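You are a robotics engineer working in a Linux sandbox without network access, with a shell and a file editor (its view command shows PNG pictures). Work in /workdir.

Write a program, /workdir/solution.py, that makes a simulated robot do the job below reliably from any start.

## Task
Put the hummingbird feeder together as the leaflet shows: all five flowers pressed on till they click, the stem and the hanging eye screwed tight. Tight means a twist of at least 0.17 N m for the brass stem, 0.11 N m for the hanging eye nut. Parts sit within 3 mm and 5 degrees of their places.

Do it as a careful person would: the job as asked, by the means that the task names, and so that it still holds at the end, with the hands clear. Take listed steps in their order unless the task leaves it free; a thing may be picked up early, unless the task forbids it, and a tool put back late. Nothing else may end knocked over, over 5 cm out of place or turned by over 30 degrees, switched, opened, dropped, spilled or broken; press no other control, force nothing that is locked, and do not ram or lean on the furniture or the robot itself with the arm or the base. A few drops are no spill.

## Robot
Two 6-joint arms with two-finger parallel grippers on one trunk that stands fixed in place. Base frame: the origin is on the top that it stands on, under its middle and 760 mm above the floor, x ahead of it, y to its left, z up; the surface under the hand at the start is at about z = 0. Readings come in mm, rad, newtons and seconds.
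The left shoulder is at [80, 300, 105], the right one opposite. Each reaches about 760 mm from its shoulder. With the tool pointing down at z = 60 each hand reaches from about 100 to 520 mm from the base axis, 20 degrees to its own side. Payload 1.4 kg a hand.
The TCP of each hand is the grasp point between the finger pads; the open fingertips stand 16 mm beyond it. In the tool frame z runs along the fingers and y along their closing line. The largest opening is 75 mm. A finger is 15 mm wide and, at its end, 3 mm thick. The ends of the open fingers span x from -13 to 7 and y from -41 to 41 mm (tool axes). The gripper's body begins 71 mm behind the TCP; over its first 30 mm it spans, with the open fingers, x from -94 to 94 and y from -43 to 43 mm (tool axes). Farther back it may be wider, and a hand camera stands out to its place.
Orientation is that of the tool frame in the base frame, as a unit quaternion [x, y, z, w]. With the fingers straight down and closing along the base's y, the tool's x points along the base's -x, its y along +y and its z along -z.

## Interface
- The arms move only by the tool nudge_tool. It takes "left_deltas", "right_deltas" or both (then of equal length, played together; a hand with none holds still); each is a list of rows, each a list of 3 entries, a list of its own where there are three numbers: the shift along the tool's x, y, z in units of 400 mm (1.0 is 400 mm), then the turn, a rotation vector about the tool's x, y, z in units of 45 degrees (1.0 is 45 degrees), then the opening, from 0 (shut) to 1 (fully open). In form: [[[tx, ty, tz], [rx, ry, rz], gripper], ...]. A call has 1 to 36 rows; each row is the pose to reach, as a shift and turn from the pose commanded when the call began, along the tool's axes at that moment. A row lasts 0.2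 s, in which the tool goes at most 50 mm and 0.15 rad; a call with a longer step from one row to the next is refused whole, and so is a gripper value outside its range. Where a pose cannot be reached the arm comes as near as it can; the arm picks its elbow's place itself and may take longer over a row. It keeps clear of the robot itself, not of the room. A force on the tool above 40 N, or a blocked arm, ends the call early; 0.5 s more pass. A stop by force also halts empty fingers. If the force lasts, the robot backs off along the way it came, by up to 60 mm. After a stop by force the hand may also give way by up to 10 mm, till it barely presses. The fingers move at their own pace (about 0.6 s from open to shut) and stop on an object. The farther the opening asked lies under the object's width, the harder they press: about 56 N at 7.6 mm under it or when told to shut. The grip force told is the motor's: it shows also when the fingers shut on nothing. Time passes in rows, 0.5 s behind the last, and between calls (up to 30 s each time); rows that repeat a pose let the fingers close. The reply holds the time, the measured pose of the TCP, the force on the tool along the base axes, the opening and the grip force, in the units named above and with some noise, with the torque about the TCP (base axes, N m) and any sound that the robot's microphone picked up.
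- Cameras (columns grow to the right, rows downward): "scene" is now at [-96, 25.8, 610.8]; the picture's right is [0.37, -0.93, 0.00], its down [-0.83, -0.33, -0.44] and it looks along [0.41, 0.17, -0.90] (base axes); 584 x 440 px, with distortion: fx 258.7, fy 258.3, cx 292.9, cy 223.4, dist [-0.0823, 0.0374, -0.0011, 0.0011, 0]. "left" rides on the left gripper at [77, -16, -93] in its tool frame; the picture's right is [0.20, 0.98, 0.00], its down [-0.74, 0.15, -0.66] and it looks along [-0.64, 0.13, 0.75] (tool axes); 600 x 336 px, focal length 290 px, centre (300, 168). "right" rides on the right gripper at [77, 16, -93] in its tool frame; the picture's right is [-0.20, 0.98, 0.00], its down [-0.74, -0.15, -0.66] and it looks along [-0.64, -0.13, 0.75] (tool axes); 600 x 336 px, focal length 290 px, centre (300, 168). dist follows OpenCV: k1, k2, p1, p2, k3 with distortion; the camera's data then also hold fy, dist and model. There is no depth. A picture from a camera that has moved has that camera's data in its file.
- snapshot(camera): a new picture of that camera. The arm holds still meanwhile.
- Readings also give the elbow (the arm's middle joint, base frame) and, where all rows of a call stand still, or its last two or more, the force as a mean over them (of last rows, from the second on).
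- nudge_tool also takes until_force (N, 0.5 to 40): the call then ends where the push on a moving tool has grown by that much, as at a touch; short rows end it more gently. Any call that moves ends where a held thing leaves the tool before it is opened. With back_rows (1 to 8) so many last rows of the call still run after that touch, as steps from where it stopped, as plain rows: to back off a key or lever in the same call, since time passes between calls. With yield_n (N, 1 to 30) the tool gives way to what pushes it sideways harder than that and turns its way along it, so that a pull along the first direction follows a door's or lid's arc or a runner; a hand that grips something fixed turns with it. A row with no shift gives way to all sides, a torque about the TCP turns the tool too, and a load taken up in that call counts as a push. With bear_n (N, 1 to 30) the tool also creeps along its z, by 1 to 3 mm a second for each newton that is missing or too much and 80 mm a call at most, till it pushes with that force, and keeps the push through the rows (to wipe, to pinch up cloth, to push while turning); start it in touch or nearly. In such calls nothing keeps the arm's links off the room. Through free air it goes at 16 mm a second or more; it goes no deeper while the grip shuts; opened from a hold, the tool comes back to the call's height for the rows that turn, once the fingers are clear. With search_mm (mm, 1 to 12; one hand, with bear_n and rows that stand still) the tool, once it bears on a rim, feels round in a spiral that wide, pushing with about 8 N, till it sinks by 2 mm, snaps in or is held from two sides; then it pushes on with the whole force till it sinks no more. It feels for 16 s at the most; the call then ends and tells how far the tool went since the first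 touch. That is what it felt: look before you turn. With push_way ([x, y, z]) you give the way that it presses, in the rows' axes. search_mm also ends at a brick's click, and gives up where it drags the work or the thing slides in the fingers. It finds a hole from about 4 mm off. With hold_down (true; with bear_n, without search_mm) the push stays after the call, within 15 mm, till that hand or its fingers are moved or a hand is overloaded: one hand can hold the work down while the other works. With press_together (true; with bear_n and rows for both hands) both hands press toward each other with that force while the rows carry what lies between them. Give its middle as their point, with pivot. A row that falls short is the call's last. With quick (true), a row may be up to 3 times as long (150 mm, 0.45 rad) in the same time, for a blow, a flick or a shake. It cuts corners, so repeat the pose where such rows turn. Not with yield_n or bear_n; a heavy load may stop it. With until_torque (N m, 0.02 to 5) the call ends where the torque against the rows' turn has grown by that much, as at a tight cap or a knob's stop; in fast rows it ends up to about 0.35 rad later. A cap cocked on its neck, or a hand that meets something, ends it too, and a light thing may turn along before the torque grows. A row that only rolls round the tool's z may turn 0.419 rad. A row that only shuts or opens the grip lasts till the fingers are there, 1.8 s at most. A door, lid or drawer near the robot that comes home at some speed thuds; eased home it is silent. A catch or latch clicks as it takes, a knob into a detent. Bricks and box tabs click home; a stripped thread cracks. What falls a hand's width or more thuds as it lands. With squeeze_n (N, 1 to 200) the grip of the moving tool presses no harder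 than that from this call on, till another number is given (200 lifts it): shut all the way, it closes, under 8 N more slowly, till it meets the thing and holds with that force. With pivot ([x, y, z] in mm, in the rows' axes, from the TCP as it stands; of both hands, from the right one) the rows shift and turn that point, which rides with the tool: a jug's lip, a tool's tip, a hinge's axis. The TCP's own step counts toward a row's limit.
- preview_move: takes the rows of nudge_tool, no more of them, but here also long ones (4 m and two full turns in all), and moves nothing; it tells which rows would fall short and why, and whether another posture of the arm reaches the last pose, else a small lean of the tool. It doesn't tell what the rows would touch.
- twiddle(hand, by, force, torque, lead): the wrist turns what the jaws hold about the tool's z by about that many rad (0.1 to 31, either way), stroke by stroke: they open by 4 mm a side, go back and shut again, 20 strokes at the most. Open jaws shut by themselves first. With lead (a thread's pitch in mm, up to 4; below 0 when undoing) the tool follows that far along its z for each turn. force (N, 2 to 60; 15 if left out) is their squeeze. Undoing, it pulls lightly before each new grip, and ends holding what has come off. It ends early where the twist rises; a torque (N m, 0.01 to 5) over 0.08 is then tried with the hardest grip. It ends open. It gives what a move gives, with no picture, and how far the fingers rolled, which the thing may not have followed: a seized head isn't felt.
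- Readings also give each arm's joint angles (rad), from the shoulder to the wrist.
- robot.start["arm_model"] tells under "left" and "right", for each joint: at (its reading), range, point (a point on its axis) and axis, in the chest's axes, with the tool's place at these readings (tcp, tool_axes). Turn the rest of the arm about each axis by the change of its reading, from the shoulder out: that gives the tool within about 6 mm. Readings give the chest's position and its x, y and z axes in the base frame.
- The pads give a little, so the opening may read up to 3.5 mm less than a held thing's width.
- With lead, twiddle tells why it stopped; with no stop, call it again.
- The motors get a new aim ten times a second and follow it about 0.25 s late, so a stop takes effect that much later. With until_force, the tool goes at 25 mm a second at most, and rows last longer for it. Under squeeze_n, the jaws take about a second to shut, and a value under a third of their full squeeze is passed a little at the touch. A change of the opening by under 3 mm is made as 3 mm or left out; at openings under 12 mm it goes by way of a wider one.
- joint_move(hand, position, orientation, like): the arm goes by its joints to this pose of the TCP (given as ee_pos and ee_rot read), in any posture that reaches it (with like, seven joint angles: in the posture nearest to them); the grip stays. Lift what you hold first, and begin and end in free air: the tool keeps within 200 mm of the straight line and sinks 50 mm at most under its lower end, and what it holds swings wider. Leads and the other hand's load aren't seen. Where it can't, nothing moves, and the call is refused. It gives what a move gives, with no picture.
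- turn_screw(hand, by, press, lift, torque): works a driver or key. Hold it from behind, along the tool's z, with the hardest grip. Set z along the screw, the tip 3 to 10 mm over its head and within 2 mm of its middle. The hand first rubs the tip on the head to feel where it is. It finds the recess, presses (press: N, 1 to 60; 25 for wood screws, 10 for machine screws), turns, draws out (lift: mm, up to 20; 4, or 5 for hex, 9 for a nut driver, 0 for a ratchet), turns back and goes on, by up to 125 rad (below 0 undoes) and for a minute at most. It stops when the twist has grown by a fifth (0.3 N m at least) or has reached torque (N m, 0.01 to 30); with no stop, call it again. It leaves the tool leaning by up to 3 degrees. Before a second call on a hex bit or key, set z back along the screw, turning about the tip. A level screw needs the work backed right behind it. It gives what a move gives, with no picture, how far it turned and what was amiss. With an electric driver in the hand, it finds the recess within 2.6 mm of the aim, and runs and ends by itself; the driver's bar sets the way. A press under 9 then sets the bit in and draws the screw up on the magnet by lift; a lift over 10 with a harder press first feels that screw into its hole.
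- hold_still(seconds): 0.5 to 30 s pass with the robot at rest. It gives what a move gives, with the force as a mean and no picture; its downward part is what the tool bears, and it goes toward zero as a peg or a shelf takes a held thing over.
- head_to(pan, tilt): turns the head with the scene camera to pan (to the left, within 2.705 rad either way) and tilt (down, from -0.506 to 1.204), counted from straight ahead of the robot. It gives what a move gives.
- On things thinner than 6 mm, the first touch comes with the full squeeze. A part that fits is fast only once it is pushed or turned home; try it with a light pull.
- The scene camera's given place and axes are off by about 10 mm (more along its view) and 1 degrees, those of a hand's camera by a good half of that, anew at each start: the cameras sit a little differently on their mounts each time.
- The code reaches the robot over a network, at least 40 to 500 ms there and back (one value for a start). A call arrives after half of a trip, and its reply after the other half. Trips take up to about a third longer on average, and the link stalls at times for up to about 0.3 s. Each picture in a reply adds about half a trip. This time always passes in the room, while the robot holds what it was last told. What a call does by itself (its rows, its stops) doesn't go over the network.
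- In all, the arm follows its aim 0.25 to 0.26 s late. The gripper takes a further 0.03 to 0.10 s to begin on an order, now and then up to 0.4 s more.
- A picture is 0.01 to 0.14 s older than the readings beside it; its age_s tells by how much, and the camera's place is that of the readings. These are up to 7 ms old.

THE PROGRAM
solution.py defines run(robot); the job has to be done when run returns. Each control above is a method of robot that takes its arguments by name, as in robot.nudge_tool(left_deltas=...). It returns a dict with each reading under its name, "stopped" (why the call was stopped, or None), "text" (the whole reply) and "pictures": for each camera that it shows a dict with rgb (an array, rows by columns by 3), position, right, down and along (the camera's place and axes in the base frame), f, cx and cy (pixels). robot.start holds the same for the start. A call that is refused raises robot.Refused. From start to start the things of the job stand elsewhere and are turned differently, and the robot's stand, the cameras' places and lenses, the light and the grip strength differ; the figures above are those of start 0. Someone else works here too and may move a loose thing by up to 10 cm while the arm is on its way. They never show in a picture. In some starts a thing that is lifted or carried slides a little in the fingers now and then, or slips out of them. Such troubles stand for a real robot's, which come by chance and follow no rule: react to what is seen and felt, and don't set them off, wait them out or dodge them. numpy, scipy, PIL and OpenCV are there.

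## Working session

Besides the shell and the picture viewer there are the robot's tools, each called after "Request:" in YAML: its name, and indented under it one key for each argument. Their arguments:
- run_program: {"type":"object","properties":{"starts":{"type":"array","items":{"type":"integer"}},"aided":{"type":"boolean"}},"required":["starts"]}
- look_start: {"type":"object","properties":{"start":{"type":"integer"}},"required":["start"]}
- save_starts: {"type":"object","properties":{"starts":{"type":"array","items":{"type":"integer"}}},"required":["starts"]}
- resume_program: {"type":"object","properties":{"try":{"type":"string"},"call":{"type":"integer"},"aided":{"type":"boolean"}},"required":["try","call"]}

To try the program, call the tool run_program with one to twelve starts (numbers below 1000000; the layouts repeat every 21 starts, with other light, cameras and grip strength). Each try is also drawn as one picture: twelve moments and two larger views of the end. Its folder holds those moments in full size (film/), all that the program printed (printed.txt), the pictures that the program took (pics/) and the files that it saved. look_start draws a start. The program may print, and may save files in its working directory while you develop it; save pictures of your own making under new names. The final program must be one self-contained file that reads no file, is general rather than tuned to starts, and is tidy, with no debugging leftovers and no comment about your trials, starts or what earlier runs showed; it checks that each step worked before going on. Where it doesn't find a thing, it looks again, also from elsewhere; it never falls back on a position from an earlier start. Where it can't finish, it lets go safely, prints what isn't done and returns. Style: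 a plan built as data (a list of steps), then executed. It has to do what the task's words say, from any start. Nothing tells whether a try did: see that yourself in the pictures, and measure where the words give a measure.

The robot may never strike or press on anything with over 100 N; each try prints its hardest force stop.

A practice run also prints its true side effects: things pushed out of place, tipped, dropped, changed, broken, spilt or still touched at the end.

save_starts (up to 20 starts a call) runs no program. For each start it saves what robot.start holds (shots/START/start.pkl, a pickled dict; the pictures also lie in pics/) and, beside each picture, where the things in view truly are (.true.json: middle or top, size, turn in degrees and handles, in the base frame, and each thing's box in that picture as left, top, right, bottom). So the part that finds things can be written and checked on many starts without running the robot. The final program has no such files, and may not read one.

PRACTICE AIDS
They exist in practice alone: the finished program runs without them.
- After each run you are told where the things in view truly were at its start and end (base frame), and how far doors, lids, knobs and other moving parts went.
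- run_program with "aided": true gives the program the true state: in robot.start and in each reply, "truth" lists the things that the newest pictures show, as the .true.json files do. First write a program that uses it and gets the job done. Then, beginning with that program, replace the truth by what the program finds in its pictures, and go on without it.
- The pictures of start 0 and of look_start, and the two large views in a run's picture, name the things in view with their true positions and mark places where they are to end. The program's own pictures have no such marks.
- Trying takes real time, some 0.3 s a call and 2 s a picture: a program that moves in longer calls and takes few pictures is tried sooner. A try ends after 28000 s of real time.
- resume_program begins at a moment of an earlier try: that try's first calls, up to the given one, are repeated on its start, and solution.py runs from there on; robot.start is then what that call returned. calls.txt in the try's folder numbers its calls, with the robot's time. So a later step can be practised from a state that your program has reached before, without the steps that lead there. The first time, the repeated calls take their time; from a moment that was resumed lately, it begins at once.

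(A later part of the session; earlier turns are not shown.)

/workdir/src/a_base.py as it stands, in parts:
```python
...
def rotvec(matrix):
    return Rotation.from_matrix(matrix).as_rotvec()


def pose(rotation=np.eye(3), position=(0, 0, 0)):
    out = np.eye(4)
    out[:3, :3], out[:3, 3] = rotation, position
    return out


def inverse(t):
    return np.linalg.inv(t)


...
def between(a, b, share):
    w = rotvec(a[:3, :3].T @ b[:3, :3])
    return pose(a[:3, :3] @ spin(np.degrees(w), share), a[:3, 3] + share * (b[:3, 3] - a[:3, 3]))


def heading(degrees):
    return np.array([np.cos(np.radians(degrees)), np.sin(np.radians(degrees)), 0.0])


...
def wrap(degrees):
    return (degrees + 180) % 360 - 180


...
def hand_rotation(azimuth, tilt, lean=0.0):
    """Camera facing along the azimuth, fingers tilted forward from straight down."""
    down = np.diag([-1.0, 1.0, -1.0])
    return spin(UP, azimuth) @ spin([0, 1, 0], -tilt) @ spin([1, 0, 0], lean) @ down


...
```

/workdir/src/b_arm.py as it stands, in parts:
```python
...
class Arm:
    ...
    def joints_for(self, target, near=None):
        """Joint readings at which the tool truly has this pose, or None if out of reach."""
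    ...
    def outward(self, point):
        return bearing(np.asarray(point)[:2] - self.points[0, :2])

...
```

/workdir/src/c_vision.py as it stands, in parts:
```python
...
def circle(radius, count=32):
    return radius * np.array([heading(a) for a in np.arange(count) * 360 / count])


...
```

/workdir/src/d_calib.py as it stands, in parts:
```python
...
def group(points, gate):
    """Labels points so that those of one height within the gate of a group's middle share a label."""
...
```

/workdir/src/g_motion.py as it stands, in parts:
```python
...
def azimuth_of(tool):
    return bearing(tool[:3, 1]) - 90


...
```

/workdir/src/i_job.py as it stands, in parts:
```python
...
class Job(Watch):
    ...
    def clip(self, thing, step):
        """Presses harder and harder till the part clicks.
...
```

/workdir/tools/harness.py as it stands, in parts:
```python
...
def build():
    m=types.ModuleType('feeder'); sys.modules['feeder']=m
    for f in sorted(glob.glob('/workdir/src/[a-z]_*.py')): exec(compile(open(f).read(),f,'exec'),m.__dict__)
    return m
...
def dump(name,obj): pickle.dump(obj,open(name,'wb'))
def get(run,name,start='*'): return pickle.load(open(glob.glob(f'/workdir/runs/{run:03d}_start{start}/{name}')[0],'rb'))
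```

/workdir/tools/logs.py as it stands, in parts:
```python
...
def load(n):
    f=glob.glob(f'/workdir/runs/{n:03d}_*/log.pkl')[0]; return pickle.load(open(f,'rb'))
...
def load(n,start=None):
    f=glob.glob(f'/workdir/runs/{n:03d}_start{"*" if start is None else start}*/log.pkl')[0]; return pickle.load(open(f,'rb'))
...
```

```bash
cd /workdir; ls runs | tail -12; cat > /tmp/oor.py <<'E'
import sys; sys.path.insert(0,'/workdir/tools')
from harness import *
import glob,pickle
F=build()
for f in sorted(glob.glob('/workdir/runs/0*/log.pkl')):
    try: L=pickle.load(open(f,'rb'))
    except Exception as e: continue
    n=0
    for e in L:
        t=e['r'].get('text','')
        if 'out of reach' in t or 'short by' in t:
            n+=1
            if n<=3:
                r=e['r']; print(f.split('/')[3],e['n'],e['name'],r.get('left_ee_pos'),r.get('left_joint angles'),[l for l in t.split('\n') if 'reach' in l or 'short' in l][0][:260])
    if n: print('  total',n)
E
python3 /tmp/oor.py
```

```text
030_start2
030_start7
031_start7
032_start7
033_start2
034_start9
035_start15
036_start15
037_start10
038_start32
038_start37
038_start40
038_start32 100 nudge_tool [219.2, 268.2, 65.1] [0.195, -0.513, 0.0, 2.429, 0.96, 1.606, 0.14] left hand out of reach, approached as far as the arm can: row 3 (row 3: the arm would meet the robot's body; short by 12.0 mm and 0.035 rad)
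038_start32 101 nudge_tool [219.2, 268.1, 65.0] [0.197, -0.513, 0.0, 2.429, 0.96, 1.606, 0.14] left hand out of reach, approached as far as the arm can: row 1 (row 1: the arm would meet the robot's body; short by 8.0 mm and 0.0 rad)
038_start32 102 nudge_tool [219.2, 268.1, 65.0] [0.197, -0.513, 0.0, 2.429, 0.96, 1.606, 0.14] left hand out of reach, approached as far as the arm can: row 2 (row 2: the arm would meet the robot's body; short by 5.0 mm and 0.0 rad)
  total 22
038_start40 176 nudge_tool [214.9, 261.8, 41.5] [0.216, -0.463, 0.0, 2.498, 0.883, 1.602, 0.209] left hand out of reach, approached as far as the arm can: row 1 (row 1: the arm would meet the robot's body; short by 6.0 mm and 0.0 rad)
038_start40 177 nudge_tool [215.6, 262.1, 40.1] [0.216, -0.459, 0.0, 2.499, 0.878, 1.602, 0.209] left hand out of reach, approached as far as the arm can: row 2 (row 2: the arm would meet the robot's body; short by 5.0 mm and 0.0 rad)
038_start40 178 nudge_tool [215.6, 262.1, 40.1] [0.216, -0.459, 0.0, 2.499, 0.878, 1.602, 0.209] left hand out of reach, approached as far as the arm can: row 1 (row 1: the arm would meet the robot's body; short by 3.0 mm and 0.0 rad)
  total 4
```

```bash
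cd /workdir; python3 - <<'E'
import pickle,glob
s=pickle.load(open(sorted(glob.glob('shots/*/start.pkl'))[0],'rb'))
import pprint
print(s.keys())
pprint.pprint(s['arm_model']['left'],width=200)
print(s['text'])
E
```

```text
dict_keys(['stopped', 'text', 'time', 'left_ee_pos', 'left_ee_rot', 'left_ft_force', 'left_moment', 'left_opening', 'left_grip_force', 'left_joint angles', 'left_elbow', 'right_ee_pos', 'right_ee_rot', 'right_ft_force', 'right_moment', 'right_opening', 'right_grip_force', 'right_joint angles', 'right_elbow', 'chest position', 'chest axes', 'head pan, tilt', 'pictures', 'arm_model'])
{'at': [0.01047, 0.43965, 0.00017, 1.37654, 1.34129, 1.56382, 0.01082],
 'axis': [[0.0, 0.0, -1.0], [0.0104, 0.9999, 0.0], [0.0, 0.0, 0.0], [0.0104, 0.9999, 0.0], [0.0104, 0.9999, 0.0], [0.9998, -0.0104, -0.0158], [0.0159, 0.0069, 0.9999]],
 'point': [[60.0, 300.0, -40.9], [80.0, 299.8, 0.0], [80.0, 299.8, 0.0], [192.3, 298.6, 238.9], [444.6, 296.0, 237.6], [482.9, 295.6, 163.0], [442.8, 295.8, 128.3]],
 'range': [[-2.58309, 3.01942], [-1.53589, 2.05949], [0.0, 0.0], [0.03491, 3.05433], [-1.53589, 1.53589], [0.03491, 3.10669], [-2.05949, 2.05949]],
 'slides': [False, False, False, False, False, False, False],
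 'tcp': [396.8, 294.8, -1.9],
 'tool_axes': [[-0.9999, -0.0004, 0.0159], [-0.0005, 1.0, -0.0069], [-0.0159, -0.0069, -0.9999]]}
time: 0.0
left_ee_pos: [396.9, 294.7, 103.1]
left_ee_rot: [0.0, 1.0, -0.003, -0.008]
left_ft_force: [0.1, -0.5, 0.7]
left_moment: [0.03, 0.01, -0.02]
left_opening: 75.0
left_grip_force: 0.0
left_joint angles: [0.01, 0.44, 0.0, 1.377, 1.34, 1.564, 0.01]
left_elbow: [192.0, 299.0, 344.2]
right_ee_pos: [394.9, -295.1, 121.6]
right_ee_rot: [-0.001, 1.0, 0.004, -0.017]
right_ft_force: [0.5, 0.6, 0.3]
right_moment: [0.02, 0.0, -0.02]
right_opening: 75.0
right_grip_force: 0.0
right_joint angles: [0.01, 0.452, 0.0, 1.288, 1.436, 1.562, 0.007]
right_elbow: [194.9, -299.0, 342.0]
chest position: [-0.0, 0.1, 105.0]
chest axes: [[1.0, 0.0, 0.0], [0.0, 1.0, 0.0], [0.0, 0.0, 1.0]]
head pan, tilt: [0.382, 1.112]
```

```bash
cd /workdir; cat > solution.py <<'E'
import sys; sys.path.insert(0,'/workdir/tools')
from harness import *
F=build()
def run(robot):
    arm=F.Arm(robot); out=[]
    for b,z,az,tilt in [(-12,40,0,12),(-12,40,90,0),(-12,150,0,12),(-70,40,0,12)]:
        poses=[F.pose(F.hand_rotation(b+az,tilt),np.array([60,300,z])+r*F.heading(b)) for r in np.linspace(280,70,36)]
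        steps=[F.inverse(arm.command)@t for t in poses]
        rows=[[(s[:3,3]/400).tolist(),(F.rotvec(s[:3,:3])/(np.pi/4)).tolist(),1.0] for s in steps]
        r=robot.preview_move(left_deltas=rows)
        print(b,z,az,tilt,{k:v for k,v in r.items() if k not in('text','pictures')}); print(r['text'][:1500])
E
```

```text
(no output)
```

Request:
run_program:
  starts: [0]

```text
start 0: the program ran to its end; ended at 2 s after 4 calls; force stops 0; side effects: none; picture: runs/039_start0/film.png
truly, at the start (base frame, mm): feeder basin middle [217.0, -129.0, 35.0], turned 30.0 degrees; feeder cover middle [175.0, 430.0, 15.0], turned -91.0 degrees; ant moat cup middle [300.0, 237.0, 18.0], turned -90.0 degrees; yellow flower port middle [168.0, 262.0, 13.0], turned 0.0 degrees; yellow flower port middle [168.0, 201.0, 13.0], turned 0.0 degrees; yellow flower port middle [180.0, 139.0, 13.0], turned -40.0 degrees; yellow flower port middle [228.0, 262.0, 13.0], turned 0.0 degrees; yellow flower port middle [228.0, 201.0, 13.0], turned 0.0 degrees; brass stem middle [300.0, 142.0, 53.0], turned 0.0 degrees; hanging eye nut middle [230.0, 140.0, 24.0], turned 0.0 degrees; cream jug middle [400.0, -420.0, 73.0], turned -160.0 degrees; hummingbird feeder leaflet middle [535.0, 214.0, 133.0], turned -89.0 degrees; tray of feeder parts middle [240.0, 202.0, 8.0], turned -90.0 degrees; cup of rice middle [240.0, -330.0, 26.0], turned 0.0 degrees; juice glass middle [492.0, -120.0, 54.0], turned -90.0 degrees; citrus press middle [493.0, -120.0, 111.0], turned -90.0 degrees
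truly, at the end (base frame, mm): feeder basin middle [217.0, -129.0, 35.0], turned 30.0 degrees; feeder cover middle [175.0, 430.0, 15.0], turned -91.0 degrees; ant moat cup middle [300.0, 237.0, 18.0], turned -90.0 degrees; yellow flower port middle [168.0, 262.0, 13.0], turned 0.0 degrees; yellow flower port middle [168.0, 201.0, 13.0], turned 0.0 degrees; yellow flower port middle [180.0, 139.0, 13.0], turned -40.0 degrees; yellow flower port middle [228.0, 262.0, 13.0], turned 0.0 degrees; yellow flower port middle [228.0, 201.0, 13.0], turned 0.0 degrees; brass stem middle [300.0, 142.0, 53.0], turned 0.0 degrees; hanging eye nut middle [230.0, 140.0, 24.0], turned 0.0 degrees; cream jug middle [400.0, -420.0, 73.0], turned -160.0 degrees; hummingbird feeder leaflet middle [535.0, 214.0, 133.0], turned -89.0 degrees; tray of feeder parts middle [240.0, 202.0, 8.0], turned -90.0 degrees; cup of rice middle [240.0, -330.0, 26.0], turned 0.0 degrees; juice glass middle [492.0, -120.0, 54.0], turned -90.0 degrees; citrus press middle [493.0, -120.0, 111.0], turned -90.0 degrees
-12 40 0 12 {'stopped': None, 'left hand would fall short': "row 18, 19, 20, 21, 22, 23, 24, 25, 26, 27, 28, 29, 30, 31, 32, 33, 34, 35, 36 (row 18: the arm would meet the robot's body; short by 6.0 mm and 0.0 rad; no clear posture reaches the last pose from here; it does with the tool turned by [0.436, 0.279, 0.07] rad about the base axes)"}
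left hand would fall short: row 18, 19, 20, 21, 22, 23, 24, 25, 26, 27, 28, 29, 30, 31, 32, 33, 34, 35, 36 (row 18: the arm would meet the robot's body; short by 6.0 mm and 0.0 rad; no clear posture reaches the last pose from here; it does with the tool turned by [0.436, 0.279, 0.07] rad about the base axes)
-12 40 90 0 {'stopped': None, 'left hand would fall short': "row 27, 28, 29, 30, 31, 32, 33, 34, 35, 36 (row 27: the arm would meet the robot's body; short by 9.0 mm and 0.0 rad; no clear posture reaches the last pose from here)"}
left hand would fall short: row 27, 28, 29, 30, 31, 32, 33, 34, 35, 36 (row 27: the arm would meet the robot's body; short by 9.0 mm and 0.0 rad; no clear posture reaches the last pose from here)
-12 150 0 12 {'stopped': None, 'left hand would fall short': 'row 36 (row 36: joint 4 at its end (1 is at the shoulder); short by 4.0 mm and 0.0 rad; no clear posture reaches the last pose from here; it does with the tool turned by [-0.052, -0.262, 0.0] rad about the base axes)'}
left hand would fall short: row 36 (row 36: joint 4 at its end (1 is at the shoulder); short by 4.0 mm and 0.0 rad; no clear posture reaches the last pose from here; it does with the tool turned by [-0.052, -0.262, 0.0] rad about the base axes)
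-70 40 0 12 {'stopped': None, 'left hand would fall short': "row 18, 19, 20, 21, 22, 23, 24, 25, 26, 27, 28, 29, 30, 31, 32, 33, 34, 35, 36 (row 18: the arm would meet the robot's body; short by 5.0 mm and 0.0 rad; no clear posture reaches the last pose from here)"}
left hand would fall short: row 18, 19, 20, 21, 22, 23, 24, 25, 26, 27, 28, 29, 30, 31, 32, 33, 34, 35, 36 (row 18: the arm would meet the robot's body; short by 5.0 mm and 0.0 rad; no clear posture reaches the last pose from here)
```

```bash
cd /workdir; cat > solution.py <<'E'
import sys,re; sys.path.insert(0,'/workdir/tools')
from harness import *
from itertools import product
F=build()
def run(robot):
    arm=F.Arm(robot); out=[]; t0=time.time()
    cases=[(-20,z,az,tilt,0) for z,az,tilt in product((15,35,60,85,110),(0,30,-30,60,-60,75,-75,90,-90,105,-105),(-25,-12,0,12,25))]
    cases+=[(b,20,az,0,lean) for b,az,lean in product((-20,-60,30),(90,-90,70,-70),(0,-12,12,-25,25))]
    for b,z,az,tilt,lean in cases:
        rs=np.linspace(235,60,36)
        poses=[F.pose(F.hand_rotation(b+az,tilt,lean),np.array([60,300,z])+r*F.heading(b)) for r in rs]
        steps=[F.inverse(arm.command)@t for t in poses]
        rows=[[(s[:3,3]/400).tolist(),(F.rotvec(s[:3,:3])/(np.pi/4)).tolist(),0.6] for s in steps]
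        try: r=robot.preview_move(left_deltas=rows)['text']
        except robot.Refused as e: r='REFUSED '+str(e)
        out.append(((b,z,az,tilt,lean),r))
        if time.time()-t0>900: break
    dump('prev.pkl',out); print(len(out),time.time()-t0)
E
python3 - <<'E'
import glob,json,numpy as np,pickle
rs=[]
for d in sorted(glob.glob('/workdir/shots/*')):
    T={}
    for f in glob.glob(d+'/pics/*.true.json'):
        j=json.load(open(f)); j=j if isinstance(j,list) else j.get('things',j)
        for t in j: T[(t['name'],tuple(np.round(t['centre'])))]=t
    o=[(n.split()[-1],round(float(np.hypot(c[0]-60,c[1]-300))),int(c[0]),int(c[1])) for (n,c) in T if any(k in n for k in('port','stem','nut','moat','cover','basin'))]
    print(d.split('/')[-1],sorted(o,key=lambda a:a[1])[:4])
E
```

```text
0 [('port', 114, 168, 262), ('port', 147, 168, 201), ('port', 172, 228, 262), ('cover', 174, 175, 430)]
1 [('port', 211, 268, 262), ('port', 230, 268, 201), ('port', 262, 268, 140), ('port', 271, 328, 262)]
10 [('port', 211, 268, 262), ('port', 230, 268, 201), ('port', 262, 268, 140), ('port', 271, 328, 262)]
11 [('port', 114, 168, 262), ('port', 147, 168, 201), ('port', 163, 220, 269), ('port', 195, 228, 201)]
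12 [('port', 211, 268, 262), ('port', 230, 268, 201), ('port', 262, 268, 140), ('port', 271, 328, 262)]
13 [('port', 211, 268, 262), ('port', 230, 268, 201), ('port', 262, 268, 140), ('port', 266, 321, 249)]
14 [('port', 211, 268, 262), ('port', 230, 268, 201), ('port', 262, 268, 140), ('cover', 273, 300, 431)]
15 [('port', 211, 268, 262), ('port', 262, 268, 140), ('port', 271, 328, 262), ('port', 281, 316, 183)]
16 [('port', 216, 269, 245), ('port', 237, 267, 184), ('port', 275, 329, 243), ('cover', 285, 316, 425)]
17 [('port', 211, 268, 262), ('port', 230, 268, 201), ('port', 262, 268, 140), ('cover', 264, 282, 443)]
18 [('port', 211, 265, 252), ('port', 236, 269, 191), ('port', 269, 325, 256), ('port', 272, 273, 131)]
19 [('port', 163, 218, 262), ('cover', 237, 269, 411), ('cup', 297, 350, 237), ('stem', 330, 350, 142)]
2 [('port', 211, 268, 262), ('port', 230, 268, 201), ('port', 262, 268, 140), ('port', 263, 322, 275)]
20 [('port', 163, 218, 262), ('port', 186, 218, 201), ('port', 221, 278, 262), ('cover', 234, 253, 433)]
3 [('port', 215, 275, 288), ('port', 230, 268, 201), ('port', 262, 268, 140), ('port', 271, 328, 262)]
4 [('cover', 279, 297, 447), ('cup', 339, 398, 269), ('port', 347, 393, 204), ('stem', 375, 400, 142)]
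5 [('cover', 294, 324, 429), ('cup', 346, 400, 237), ('stem', 375, 400, 142), ('basin', 470, 315, -95)]
6 [('port', 211, 268, 262), ('port', 230, 268, 201), ('port', 271, 328, 262), ('port', 272, 269, 126)]
7 [('port', 211, 268, 262), ('port', 230, 268, 201), ('port', 262, 268, 140), ('port', 271, 328, 262)]
8 [('port', 214, 273, 285), ('port', 230, 268, 201), ('port', 262, 268, 140), ('port', 268, 327, 280)]
9 [('port', 163, 218, 262), ('port', 186, 218, 201), ('port', 221, 278, 262), ('port', 239, 278, 201)]
```

Request:
run_program:
  starts: [0]

```text
start 0: the program ran to its end; ended at 131 s after 335 calls; force stops 0; side effects: none; picture: runs/040_start0/film.png
truly, at the start (base frame, mm): feeder basin middle [217.0, -129.0, 35.0], turned 30.0 degrees; feeder cover middle [175.0, 430.0, 15.0], turned -91.0 degrees; ant moat cup middle [300.0, 237.0, 18.0], turned -90.0 degrees; yellow flower port middle [168.0, 262.0, 13.0], turned 0.0 degrees; yellow flower port middle [168.0, 201.0, 13.0], turned 0.0 degrees; yellow flower port middle [180.0, 139.0, 13.0], turned -40.0 degrees; yellow flower port middle [228.0, 262.0, 13.0], turned 0.0 degrees; yellow flower port middle [228.0, 201.0, 13.0], turned 0.0 degrees; brass stem middle [300.0, 142.0, 53.0], turned 0.0 degrees; hanging eye nut middle [230.0, 140.0, 24.0], turned 0.0 degrees; cream jug middle [400.0, -420.0, 73.0], turned -160.0 degrees; hummingbird feeder leaflet middle [535.0, 214.0, 133.0], turned -89.0 degrees; tray of feeder parts middle [240.0, 202.0, 8.0], turned -90.0 degrees; cup of rice middle [240.0, -330.0, 26.0], turned 0.0 degrees; juice glass middle [492.0, -120.0, 54.0], turned -90.0 degrees; citrus press middle [493.0, -120.0, 111.0], turned -90.0 degrees
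truly, at the end (base frame, mm): feeder basin middle [217.0, -129.0, 35.0], turned 30.0 degrees; feeder cover middle [175.0, 430.0, 15.0], turned -91.0 degrees; ant moat cup middle [300.0, 237.0, 18.0], turned -90.0 degrees; yellow flower port middle [168.0, 262.0, 13.0], turned 0.0 degrees; yellow flower port middle [168.0, 201.0, 13.0], turned 0.0 degrees; yellow flower port middle [180.0, 139.0, 13.0], turned -40.0 degrees; yellow flower port middle [228.0, 262.0, 13.0], turned 0.0 degrees; yellow flower port middle [228.0, 201.0, 13.0], turned 0.0 degrees; brass stem middle [300.0, 142.0, 53.0], turned 0.0 degrees; hanging eye nut middle [230.0, 140.0, 24.0], turned 0.0 degrees; cream jug middle [400.0, -420.0, 73.0], turned -160.0 degrees; hummingbird feeder leaflet middle [535.0, 214.0, 133.0], turned -89.0 degrees; cup of rice middle [240.0, -330.0, 26.0], turned 0.0 degrees; tray of feeder parts middle [240.0, 202.0, 8.0], turned -90.0 degrees; juice glass middle [492.0, -120.0, 54.0], turned -90.0 degrees; citrus press middle [493.0, -120.0, 111.0], turned -90.0 degrees
335 195.53405785560608
```

```bash
cd /workdir; cat > /tmp/pv.py <<'E'
import sys,re; sys.path.insert(0,'/workdir/tools')
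from harness import *
out=get(40,'prev.pkl',0); rs=np.linspace(235,60,36)
def lim(t):
    m=re.search(r'short: row ([\d, ]+) \(row \d+: ([^;]*);',t)
    if not m: return 0,'.'
    rows=[int(a) for a in m.group(1).split(',')]
    return rs[rows[0]-1],('B' if 'body' in m.group(2) else 'j')
R={k:lim(t) for k,t in out}
if __name__=='__main__':
  for z in (15,35,60,85,110):
    print('z',z)
    for tilt in (-25,-12,0,12,25):
        print('  t%4d'%tilt,' '.join('%4d:%3d%s'%(az,*R[(-20,z,az,tilt,0)]) for az in (-105,-90,-75,-60,-30,0,30,60,75,90,105)))
  for b in (-20,-60,30):
    for az in (90,-90,70,-70): print(b,az,' '.join('%4d:%3d%s'%(l,*R[(b,20,az,0,l)]) for l in (-25,-12,0,12,25)))
E
python3 /tmp/pv.py
```

```text
z 15
  t -25 -105:150B  -90:125B  -75:110B  -60:100B  -30:115B    0:110B   30: 70B   60: 75B   75:100B   90:115B  105:120B
  t -12 -105:150B  -90:125B  -75:110B  -60:100B  -30:135B    0:135B   30: 85B   60: 95B   75:115B   90:120B  105:125B
  t   0 -105:130B  -90:120B  -75:120B  -60:110B  -30:150B    0:160B   30:105B   60:110B   75:120B   90:125B  105:130B
  t  12 -105:130B  -90:125B  -75:125B  -60:120B  -30:165B    0:185B   30:115B   60:120B   75:125B   90:125B  105:130B
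  t  25 -105:130B  -90:125B  -75:125B  -60:125B  -30:165B    0:195B   30:110B   60:125B   75:125B   90:125B  105:130B
z 35
  t -25 -105:150B  -90:125B  -75:110B  -60: 95B  -30:105B    0:100B   30: 65B   60: 85B   75:105B   90:120B  105:130B
  t -12 -105:130B  -90:125B  -75:120B  -60:105B  -30:130B    0:130B   30: 70B   60:100B   75:115B   90:125B  105:130B
  t   0 -105:130B  -90:125B  -75:125B  -60:115B  -30:145B    0:155B   30: 80B   60:115B   75:125B   90:125B  105:130B
  t  12 -105:130B  -90:130B  -75:130B  -60:125B  -30:160B    0:180B   30: 95B   60:125B   75:130B   90:130B  105:130B
  t  25 -105:130B  -90:125B  -75:130B  -60:135B  -30:175B    0:200B   30:115B   60:135B   75:130B   90:125B  105:130B
z 60
  t -25 -105:125B  -90:120B  -75:110B  -60: 95B  -30: 95B    0: 90B   30: 65B   60: 95B   75:110B   90:120B  105:130B
  t -12 -105:130B  -90:120B  -75:115B  -60:105B  -30:115B    0:110B   30: 70B   60:105B   75:115B   90:120B  105:130B
  t   0 -105:130B  -90:120B  -75:125B  -60:115B  -30:135B    0:140B   30: 80B   60:115B   75:125B   90:125B  105:130B
  t  12 -105:125B  -90:125B  -75:130B  -60:125B  -30:150B    0:170B   30: 90B   60:120B   75:130B   90:125B  105:125B
  t  25 -105:125j  -90:125B  -75:130B  -60:130B  -30:170B    0:200B   30:105B   60:130B   75:130B   90:125B  105:125j
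z 85
  t -25 -105:120B  -90:115B  -75:105B  -60:100B  -30: 85B    0: 85B   30: 80B   60:100B   75:105B   90:110B  105:120B
  t -12 -105:120B  -90:110B  -75:110B  -60:100B  -30: 95B    0: 95B   30: 80B   60:105B   75:110B   90:115B  105:120B
  t   0 -105:120B  -90:115B  -75:115B  -60:105B  -30:105B    0:115B   30: 80B   60:105B   75:115B   90:115B  105:120B
  t  12 -105:115B  -90:115B  -75:115B  -60:115B  -30:130B    0:150B   30: 85B   60:115B   75:120B   90:115B  105:115B
  t  25 -105:125j  -90:115B  -75:120B  -60:120B  -30:150B    0:185B   30: 90B   60:120B   75:120B   90:115B  105:125j
z 110
  t -25 -105:110B  -90:105B  -75:100B  -60:100B  -30:235j    0:235j   30:235j   60:105B   75:100B   90:100B  105:115B
  t -12 -105:110B  -90:100B  -75:100B  -60:100B  -30: 85B    0: 75B   30: 85B   60:105B   75:105B   90:105B  105:110B
  t   0 -105:110B  -90:105B  -75:105B  -60:100B  -30: 85B    0: 90B   30: 80B   60:100B   75:105B   90:105B  105:110B
  t  12 -105:110B  -90:105B  -75:110B  -60:105B  -30: 80B    0:110B   30: 80B   60:100B   75:110B   90:110B  105:110B
  t  25 -105:145j  -90:115j  -75:110B  -60:105B  -30:120B    0:160B   30: 75B   60:100B   75:105B   90:115j  105:145j
-20 90  -25:135B  -12:135B    0:125B   12:110B   25: 95B
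-20 -90  -25: 95B  -12:110B    0:125B   12:135B   25:150B
-20 70  -25:120B  -12:125B    0:120B   12:110B   25: 95B
-20 -70  -25: 95B  -12:110B    0:120B   12:120B   25:135B
-60 90  -25:175B  -12:160B    0:145B   12:135B   25:130B
-60 -90  -25:140B  -12:145B    0:155B   12:165B   25:185B
-60 70  -25:120B  -12:125B    0:120B   12:115B   25:110B
-60 -70  -25:135B  -12:140B    0:150B   12:165B   25:180B
30 90  -25:155B  -12:140B    0:130B   12:115B   25:100B
30 -90  -25: 95B  -12:110B    0:125B   12:125B   25:130B
30 70  -25:145B  -12:125B    0:120B   12:110B   25: 95B
30 -70  -25: 95B  -12:110B    0:120B   12:120B   25:125B
```

```bash
cd /workdir; cat > solution.py <<'E'
import sys,re; sys.path.insert(0,'/workdir/tools')
from harness import *
F=build()
def run(robot):
    arm=F.Arm(robot); out=[]; t0=time.time(); g=np.random.default_rng(1)
    while len(out)<700 and time.time()-t0<520:
        z=g.choice([g.uniform(8,40),g.uniform(8,90),g.uniform(60,200)]); tilt=g.uniform(-25,32)
        if len(out)%2:
            b=g.uniform(-50,70); az=b+g.choice([g.uniform(-110,110),g.uniform(-10,70)])
            P=[np.array([60,300,z])+r*F.heading(b) for r in np.linspace(225,50,36)]
        else:
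            b=g.uniform(-45,75); P=[np.array([0,0,z])+r*F.heading(b) for r in np.linspace(225,50,36)]
            az=arm.outward(P[18])+g.uniform(-105,105)
        poses=[F.pose(F.hand_rotation(az,tilt),p) for p in P]
        if arm.joints_for(poses[0]) is None: continue
        steps=[F.inverse(arm.command)@t for t in poses]
        rows=[[(s[:3,3]/400).tolist(),(F.rotvec(s[:3,:3])/(np.pi/4)).tolist(),1.0] for s in steps]
        try: r=robot.preview_move(left_deltas=rows)['text']
        except robot.Refused as e: r='REFUSED '+str(e)
        out.append((poses,r))
    dump('prev.pkl',out); print(len(out),time.time()-t0)
E
```

```text
(no output)
```

Request:
run_program:
  starts: [0]

```text
start 0: the program ran to its end; ended at 275 s after 700 calls; force stops 0; side effects: none; picture: runs/041_start0/film.png
truly, at the start (base frame, mm): feeder basin middle [217.0, -129.0, 35.0], turned 30.0 degrees; feeder cover middle [175.0, 430.0, 15.0], turned -91.0 degrees; ant moat cup middle [300.0, 237.0, 18.0], turned -90.0 degrees; yellow flower port middle [168.0, 262.0, 13.0], turned 0.0 degrees; yellow flower port middle [168.0, 201.0, 13.0], turned 0.0 degrees; yellow flower port middle [180.0, 139.0, 13.0], turned -40.0 degrees; yellow flower port middle [228.0, 262.0, 13.0], turned 0.0 degrees; yellow flower port middle [228.0, 201.0, 13.0], turned 0.0 degrees; brass stem middle [300.0, 142.0, 53.0], turned 0.0 degrees; hanging eye nut middle [230.0, 140.0, 24.0], turned 0.0 degrees; cream jug middle [400.0, -420.0, 73.0], turned -160.0 degrees; hummingbird feeder leaflet middle [535.0, 214.0, 133.0], turned -89.0 degrees; tray of feeder parts middle [240.0, 202.0, 8.0], turned -90.0 degrees; cup of rice middle [240.0, -330.0, 26.0], turned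 0.0 degrees; juice glass middle [492.0, -120.0, 54.0], turned -90.0 degrees; citrus press middle [493.0, -120.0, 111.0], turned -90.0 degrees
truly, at the end (base frame, mm): feeder basin middle [217.0, -129.0, 35.0], turned 30.0 degrees; feeder cover middle [175.0, 430.0, 15.0], turned -91.0 degrees; ant moat cup middle [300.0, 237.0, 18.0], turned -90.0 degrees; yellow flower port middle [168.0, 262.0, 13.0], turned 0.0 degrees; yellow flower port middle [168.0, 201.0, 13.0], turned 0.0 degrees; yellow flower port middle [180.0, 139.0, 13.0], turned -40.0 degrees; yellow flower port middle [228.0, 262.0, 13.0], turned 0.0 degrees; yellow flower port middle [228.0, 201.0, 13.0], turned 0.0 degrees; brass stem middle [300.0, 142.0, 53.0], turned 0.0 degrees; hanging eye nut middle [230.0, 140.0, 24.0], turned 0.0 degrees; cream jug middle [400.0, -420.0, 73.0], turned -160.0 degrees; hummingbird feeder leaflet middle [535.0, 214.0, 133.0], turned -89.0 degrees; cup of rice middle [240.0, -330.0, 26.0], turned 0.0 degrees; tray of feeder parts middle [240.0, 202.0, 8.0], turned -90.0 degrees; juice glass middle [492.0, -120.0, 54.0], turned -90.0 degrees; citrus press middle [493.0, -120.0, 111.0], turned -90.0 degrees
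700 406.917551279068
```

```bash
cd /workdir; cat > /tmp/selfc.py <<'E'
import sys,re; sys.path.insert(0,'/workdir/tools')
from harness import *
from scipy.optimize import least_squares
F=build()
lines=get(41,'prev.pkl',0)
for (b,z,az,tilt,lean),t in get(40,'prev.pkl',0):
    lines.append(([F.pose(F.hand_rotation(b+az,tilt,lean),np.array([60,300,z])+r*F.heading(b)) for r in np.linspace(235,60,36)],t))
edge=[];free=[];bad=[]
for P,t in lines:
    m=re.search(r'short: row ([\d, ]+) \(row \d+: ([^;]*);',t)
    if not m: free+=P[::3]+[P[-1]]; continue
    k=int(m.group(1).split(',')[0])-1
    if k==0: bad.append(P[0]); continue
    free+=P[:k][::-1][1::4]
    if 'body' in m.group(2): edge.append(F.between(P[k-1],P[k],0.5))
    else: free.append(P[k-1])
edge=np.array(edge);free=np.array(free)
print(len(edge),len(free),len(bad))
def box(p,c,h):
    d=np.abs(p-c)-h; return np.linalg.norm(np.maximum(d,0),axis=-1)+np.minimum(d.max(-1),0)
def clr(T,x,K,parts=False):
    H=x[:4*K].reshape(K,4); y=x[4*K:]
    p=np.einsum('nij,kj->nki',T[:,:3,:3],H[:,:3])+T[:,None,:3,3]
    d1=np.linalg.norm(p-np.stack([60+0*p[...,0],300+0*p[...,0],np.minimum(p[...,2],y[0])],-1),axis=-1)-40
    d2=box(p,np.array([y[1],0,0]),np.array([abs(y[2]),abs(y[3]),y[4]]))-y[5]
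    d3=np.linalg.norm(p[...,:2]-[y[6],0],axis=-1)-y[7]
    D=np.stack([d1,d2,d3],-1)-H[None,:,3:4]
    return D if parts else D.min((1,2))
def res(x,K): return np.r_[clr(edge,x,K),np.minimum(clr(free,x,K),0)*0.5]
if __name__=='__main__':
  g=np.random.default_rng(0)
  for K in (3,4,5):
    best=None
    for it in range(10):
        H=np.array([[77,-30,-93,35],[0,45,-86,35],[0,-45,-86,35],[0,0,-30,25],[-40,0,-130,30]],float)[:K]+g.normal(0,12,(K,4))*[1,1,1,.3]
        x=np.r_[H.ravel(),60,0,40,60,80,20,0,30]+np.r_[np.zeros(4*K),g.normal(0,10,8)]
        r=least_squares(res,x,args=(K,),loss='soft_l1',f_scale=3,max_nfev=60)
        if best is None or r.cost<best.cost: best=r
    e=clr(edge,best.x,K); D=clr(edge,best.x,K,True)
    print(K,best.cost,'rms',e.std(),'pct',np.percentile(e,[1,5,50,95,99,100]),'free min',np.percentile(clr(free,best.x,K),[0,0.1,1]))
    print(best.x[:4*K].reshape(K,4).round(0),best.x[4*K:].round(0))
    from collections import Counter
    print(Counter(divmod(int(i),3) for i in D.reshape(len(D),-1).argmin(1)))
E
time python3 /tmp/selfc.py
```

```text
892 5940 64
3 12914.856815531792 rms 8.889695551021365 pct [-15.92  -9.52   0.65  19.    30.52  46.47] free min [-27.62 -16.55  -5.52]
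[[ 95. -21. -95.  35.]
 [-30.  18. -54.  77.]
 [-21. -16. -44.  74.]] [ 97.  88.  25. 175. 154. -94. -10. -10.]
Counter({(1, 0): 297, (2, 0): 189, (0, 0): 137, (2, 1): 99, (1, 1): 86, (0, 2): 49, (2, 2): 22, (1, 2): 13})
4 11876.838724474634 rms 8.860446081645184 pct [-17.05  -9.6    0.07  16.58  34.8   45.97] free min [-25.08 -13.89  -3.41]
[[ 95. -19. -90.  32.]
 [ -6.  50. -44.  41.]
 [-44.  -8. -78.  88.]
 [-11. -23. -31.  61.]] [ 98. -17.  18.  -0.  56.  18. -34.  -1.]
Counter({(1, 0): 266, (3, 0): 151, (0, 0): 141, (3, 1): 100, (2, 0): 75, (2, 1): 73, (0, 1): 31, (2, 2): 24, (0, 2): 22, (1, 1): 8, (3, 2): 1})
5 10991.47147986884 rms 8.593445979608543 pct [-18.92  -9.41   0.1   16.03  35.3   45.58] free min [-21.63 -14.6   -3.11]
[[ 95. -19. -89.  32.]
 [ -2.  53. -42.  36.]
 [  0. -53. -53.  36.]
 [-13. -18. -17.  59.]
 [-48.  -2. -80.  90.]] [  100. -9574.  9578.    -0.    52.    18.   -38.    -0.]
Counter({(1, 0): 243, (0, 0): 143, (2, 0): 113, (3, 1): 93, (3, 0): 82, (4, 1): 63, (4, 0): 52, (0, 1): 33, (2, 1): 22, (0, 2): 20, (4, 2): 16, (1, 1): 8, (2, 2): 4})
real	3m56.032s
user	5m55.046s
sys	0m1.174s
```

```bash
cd /workdir; ls runs/041_start0/film | head -20; python3 - <<'E'
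from PIL import Image
import glob
f=sorted(glob.glob('/workdir/runs/041_start0/film/*'))
print([ (x.split('/')[-1],Image.open(x).size) for x in f[-3:]])
E
```

```text
00_0s.png
01_21s.png
02_37s.png
03_57s.png
04_72s.png
05_93s.png
06_110s.png
07_136s.png
08_159s.png
09_196s.png
10_229s.png
11_275s.png
[('09_196s.png', (640, 400)), ('10_229s.png', (640, 400)), ('11_275s.png', (640, 400))]
```

View /workdir/runs/041_start0/film.png

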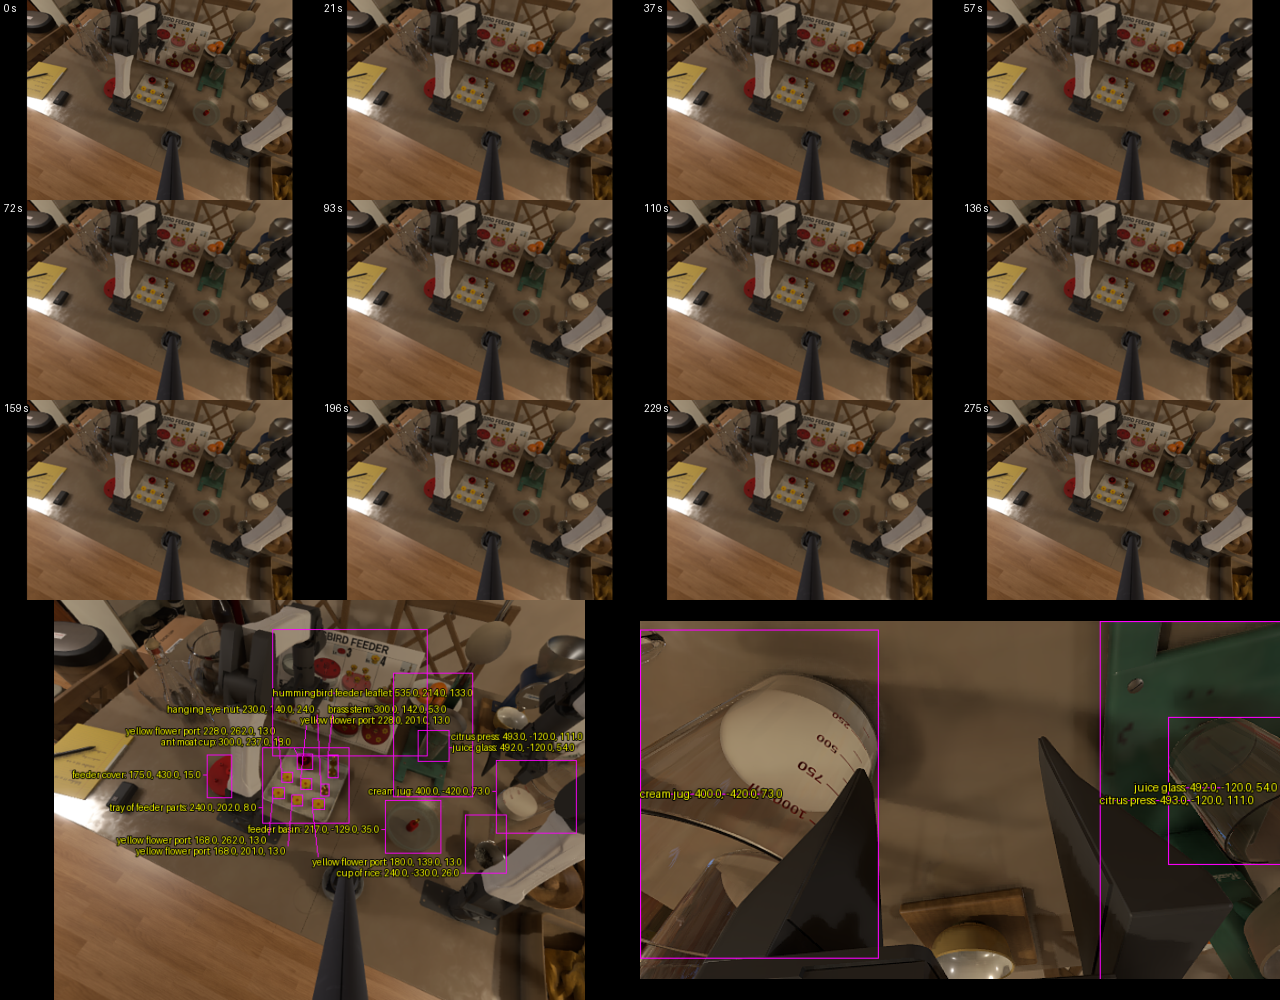

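```bash
cd /workdir; cat > /tmp/selfp.py <<'E'
import sys; sys.argv=['x']; __name__='x'
exec(open('/tmp/selfc.py').read())
import cv2
img=np.full((800,1200,3),255,np.uint8)
def panel(x0,y0,pts,cols,xr,yr,title):
    w,h=380,370
    for v in range(int(xr[0]),int(xr[1])+1,30 if xr[1]-xr[0]>150 else 20):
        X=int(x0+(v-xr[0])/(xr[1]-xr[0])*w); cv2.line(img,(X,y0),(X,y0+h),(225,)*3); cv2.putText(img,str(v),(X-10,y0+h+12),0,.33,(0,0,0))
    for v in range(int(yr[0]),int(yr[1])+1,20):
        Y=int(y0+h-(v-yr[0])/(yr[1]-yr[0])*h); cv2.line(img,(x0,Y),(x0+w,Y),(225,)*3); cv2.putText(img,str(v),(x0,Y-1),0,.33,(0,0,0))
    for (a,b),c in zip(pts,cols):
        col=cv2.applyColorMap(np.uint8([[np.clip(c,0,1)*255]]),cv2.COLORMAP_JET)[0,0].tolist()
        cv2.circle(img,(int(x0+(a-xr[0])/(xr[1]-xr[0])*w),int(y0+h-(b-yr[0])/(yr[1]-yr[0])*h)),3,col,-1)
    cv2.putText(img,title,(x0+40,y0+12),0,.45,(0,0,0))
p=edge[:,:3,3]; rb=np.hypot(p[:,0]-60,p[:,1]-300); ro=np.hypot(p[:,0],p[:,1]); bb=np.degrees(np.arctan2(p[:,1]-300,p[:,0]-60)); bo=np.degrees(np.arctan2(p[:,1],p[:,0]))
az=np.array([F.azimuth_of(t) for t in edge]); tilt=np.array([np.degrees(np.arcsin(t[:3,2]@F.heading(a))) for t,a in zip(edge,az)])
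n=len(get(41,'prev.pkl',0)); A=(rb<ro+10)&(np.arange(len(edge))<600)
panel(5,5,np.c_[F.wrap(az-bb),rb][A],p[A,2]/200,(-120,120),(40,230),'base: r vs az, col z')
panel(405,5,np.c_[F.wrap(az-bb),rb][A],(tilt[A]+25)/57,(-120,120),(40,230),'base: col tilt')
panel(805,5,np.c_[F.wrap(az-bb),rb][A],(bb[A]+60)/130,(-120,120),(40,230),'base: col bearing')
B=(rb>ro+10)
panel(5,405,np.c_[F.wrap(az-bo),ro][B],p[B,2]/200,(-180,180),(40,230),'trunk: r vs az, col z')
panel(405,405,np.c_[F.wrap(az-bo),ro][B],(tilt[B]+25)/57,(-180,180),(40,230),'trunk: col tilt')
panel(805,405,np.c_[F.wrap(az-bo),ro][B],(bo[B]+45)/120,(-180,180),(40,230),'trunk: col bearing')
cv2.imwrite('/workdir/view/a.png',img)
E
python3 /tmp/selfp.py
```

```text
892 5940 64
```

View /workdir/view/a.png

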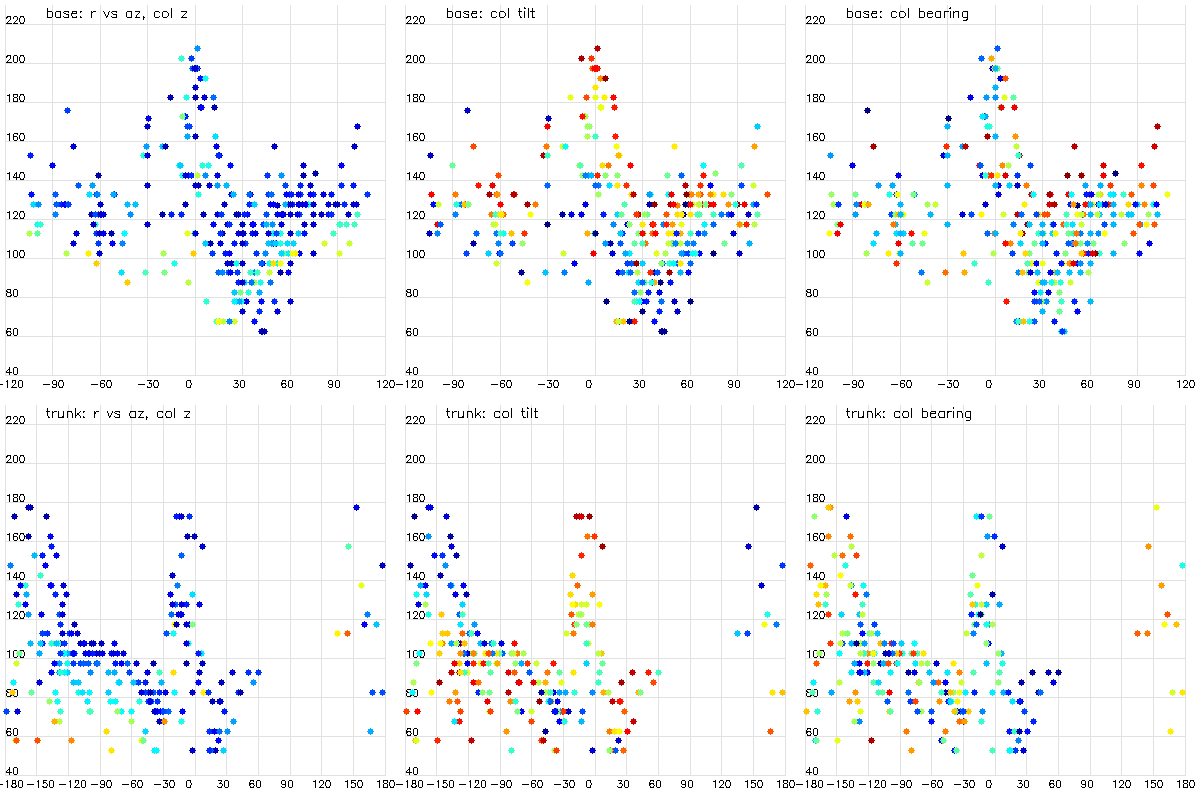

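```bash
cd /workdir; cat > /tmp/selfq.py <<'E'
import sys; __name__='x'
exec(open('/tmp/selfc.py').read())
from collections import Counter
def seg(p,a,b):
    d=b-a; s=np.clip(((p-a)@d)/(d@d+1e-9),0,1); return np.linalg.norm(p-a-s[...,None]*d,axis=-1)
def model(x):
    H=np.array([x[0:4],[x[4],x[5],x[6],x[7]],[x[4],-x[5],x[6],x[7]],[0,x[8],x[9],x[10]],[0,-x[8],x[9],x[10]],[x[11],0,x[12],x[13]]])
    B=[([60,300,0],[60,300,x[14]],40),([60,300-x[15],x[16]],[60,300+x[15],x[16]],x[17]),([x[21],0,0],[x[21],0,600],x[18]),([0,0,0],[0,0,x[19]],x[20])]
    return H,B
def clr2(T,H,B,parts=False):
    p=np.einsum('nij,kj->nki',T[:,:3,:3],H[:,:3])+T[:,None,:3,3]
    D=np.stack([seg(p,np.array(a,float),np.array(b,float))-r for a,b,r in B],-1)-H[None,:,3:4]
    return D if parts else D.min((1,2))
x0=np.array([95,-19,-90,32, 0,55,-55,30, 41,5,15, -40,-130,40, 100, 70,0,35, 20,10,40,0],float)
def res2(x): 
    H,B=model(x); return np.r_[clr2(edge,H,B),np.minimum(clr2(free[::3],H,B),0)*0.7,(x-x0)/30]
best=None; g=np.random.default_rng(0)
for it in range(4):
    r=least_squares(res2,x0+g.normal(0,6,len(x0))*(it>0),loss='soft_l1',f_scale=3,max_nfev=50)
    if best is None or r.cost<best.cost: best=r
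H,B=model(best.x); e=clr2(edge,H,B); D=clr2(edge,H,B,True)
print(best.cost,'rms',e.std(),'pct',np.percentile(e,[1,5,50,95,99,100]),'free min',np.percentile(clr2(free,H,B),[0,0.1,1]))
print(H.round(0)); print([(np.round(a),np.round(b),round(r)) for a,b,r in B])
print(Counter(divmod(int(i),len(B)) for i in D.reshape(len(D),-1).argmin(1)))
for i in np.argsort(-e)[:12]:
    t=edge[i]; a=F.azimuth_of(t); print(round(e[i]),t[:3,3].round(),'az',round(a),'tilt',round(np.degrees(np.arcsin(t[:3,2]@F.heading(a)))),divmod(int(D[i].argmin()),len(B)))
E
time python3 /tmp/selfq.py
```

```text
892 5940 64
7957.025460751776 rms 6.657450106019019 pct [-22.22 -10.8    0.14   9.34  15.59  30.74] free min [-29.51 -23.55  -4.72]
[[ 97. -20. -93.  29.]
 [  4.  62. -54.  25.]
 [  4. -62. -54.  25.]
 [  0.  40.  -7.  31.]
 [  0. -40.  -7.  31.]
 [-48.   0. -71.  88.]]
[(array([ 60, 300,   0]), array([ 60., 300., 107.]), 40), (array([ 60., 234.,  39.]), array([ 60., 366.,  39.]), 23), (array([-30.,   0.,   0.]), array([-30.,   0., 600.]), 2), (array([0, 0, 0]), array([ 0.,  0., 42.]), 28)]
Counter({(1, 0): 137, (0, 0): 128, (2, 0): 95, (3, 0): 86, (5, 3): 84, (4, 3): 62, (5, 0): 59, (4, 0): 39, (0, 2): 33, (3, 1): 29, (5, 1): 28, (5, 2): 24, (0, 3): 22, (2, 3): 15, (3, 3): 12, (1, 1): 10, (0, 1): 9, (2, 1): 7, (4, 1): 6, (2, 2): 5, (1, 3): 2})
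31 [116. 107.  92.] az -172 tilt -21 (5, 3)
29 [147. 268. 110.] az -20 tilt 0 (0, 0)
28 [157. 293.  80.] az -17 tilt -19 (4, 0)
28 [142. 270.  85.] az -20 tilt -25 (3, 0)
25 [152. 267.  85.] az -20 tilt -12 (0, 0)
24 [147. 295. 112.] az -8 tilt -8 (4, 0)
23 [147. 268.  60.] az -20 tilt -25 (0, 0)
18 [138. 349.  99.] az 13 tilt -11 (4, 0)
18 [133. 273. 110.] az -20 tilt -12 (3, 0)
15 [152. 267.  85.] az -50 tilt -12 (4, 0)
15 [99. 43. 65.] az -123 tilt 11 (5, 3)
15 [152. 267.  60.] az -50 tilt -25 (4, 1)
real	0m13.842s
user	0m21.700s
sys	0m0.084s
```

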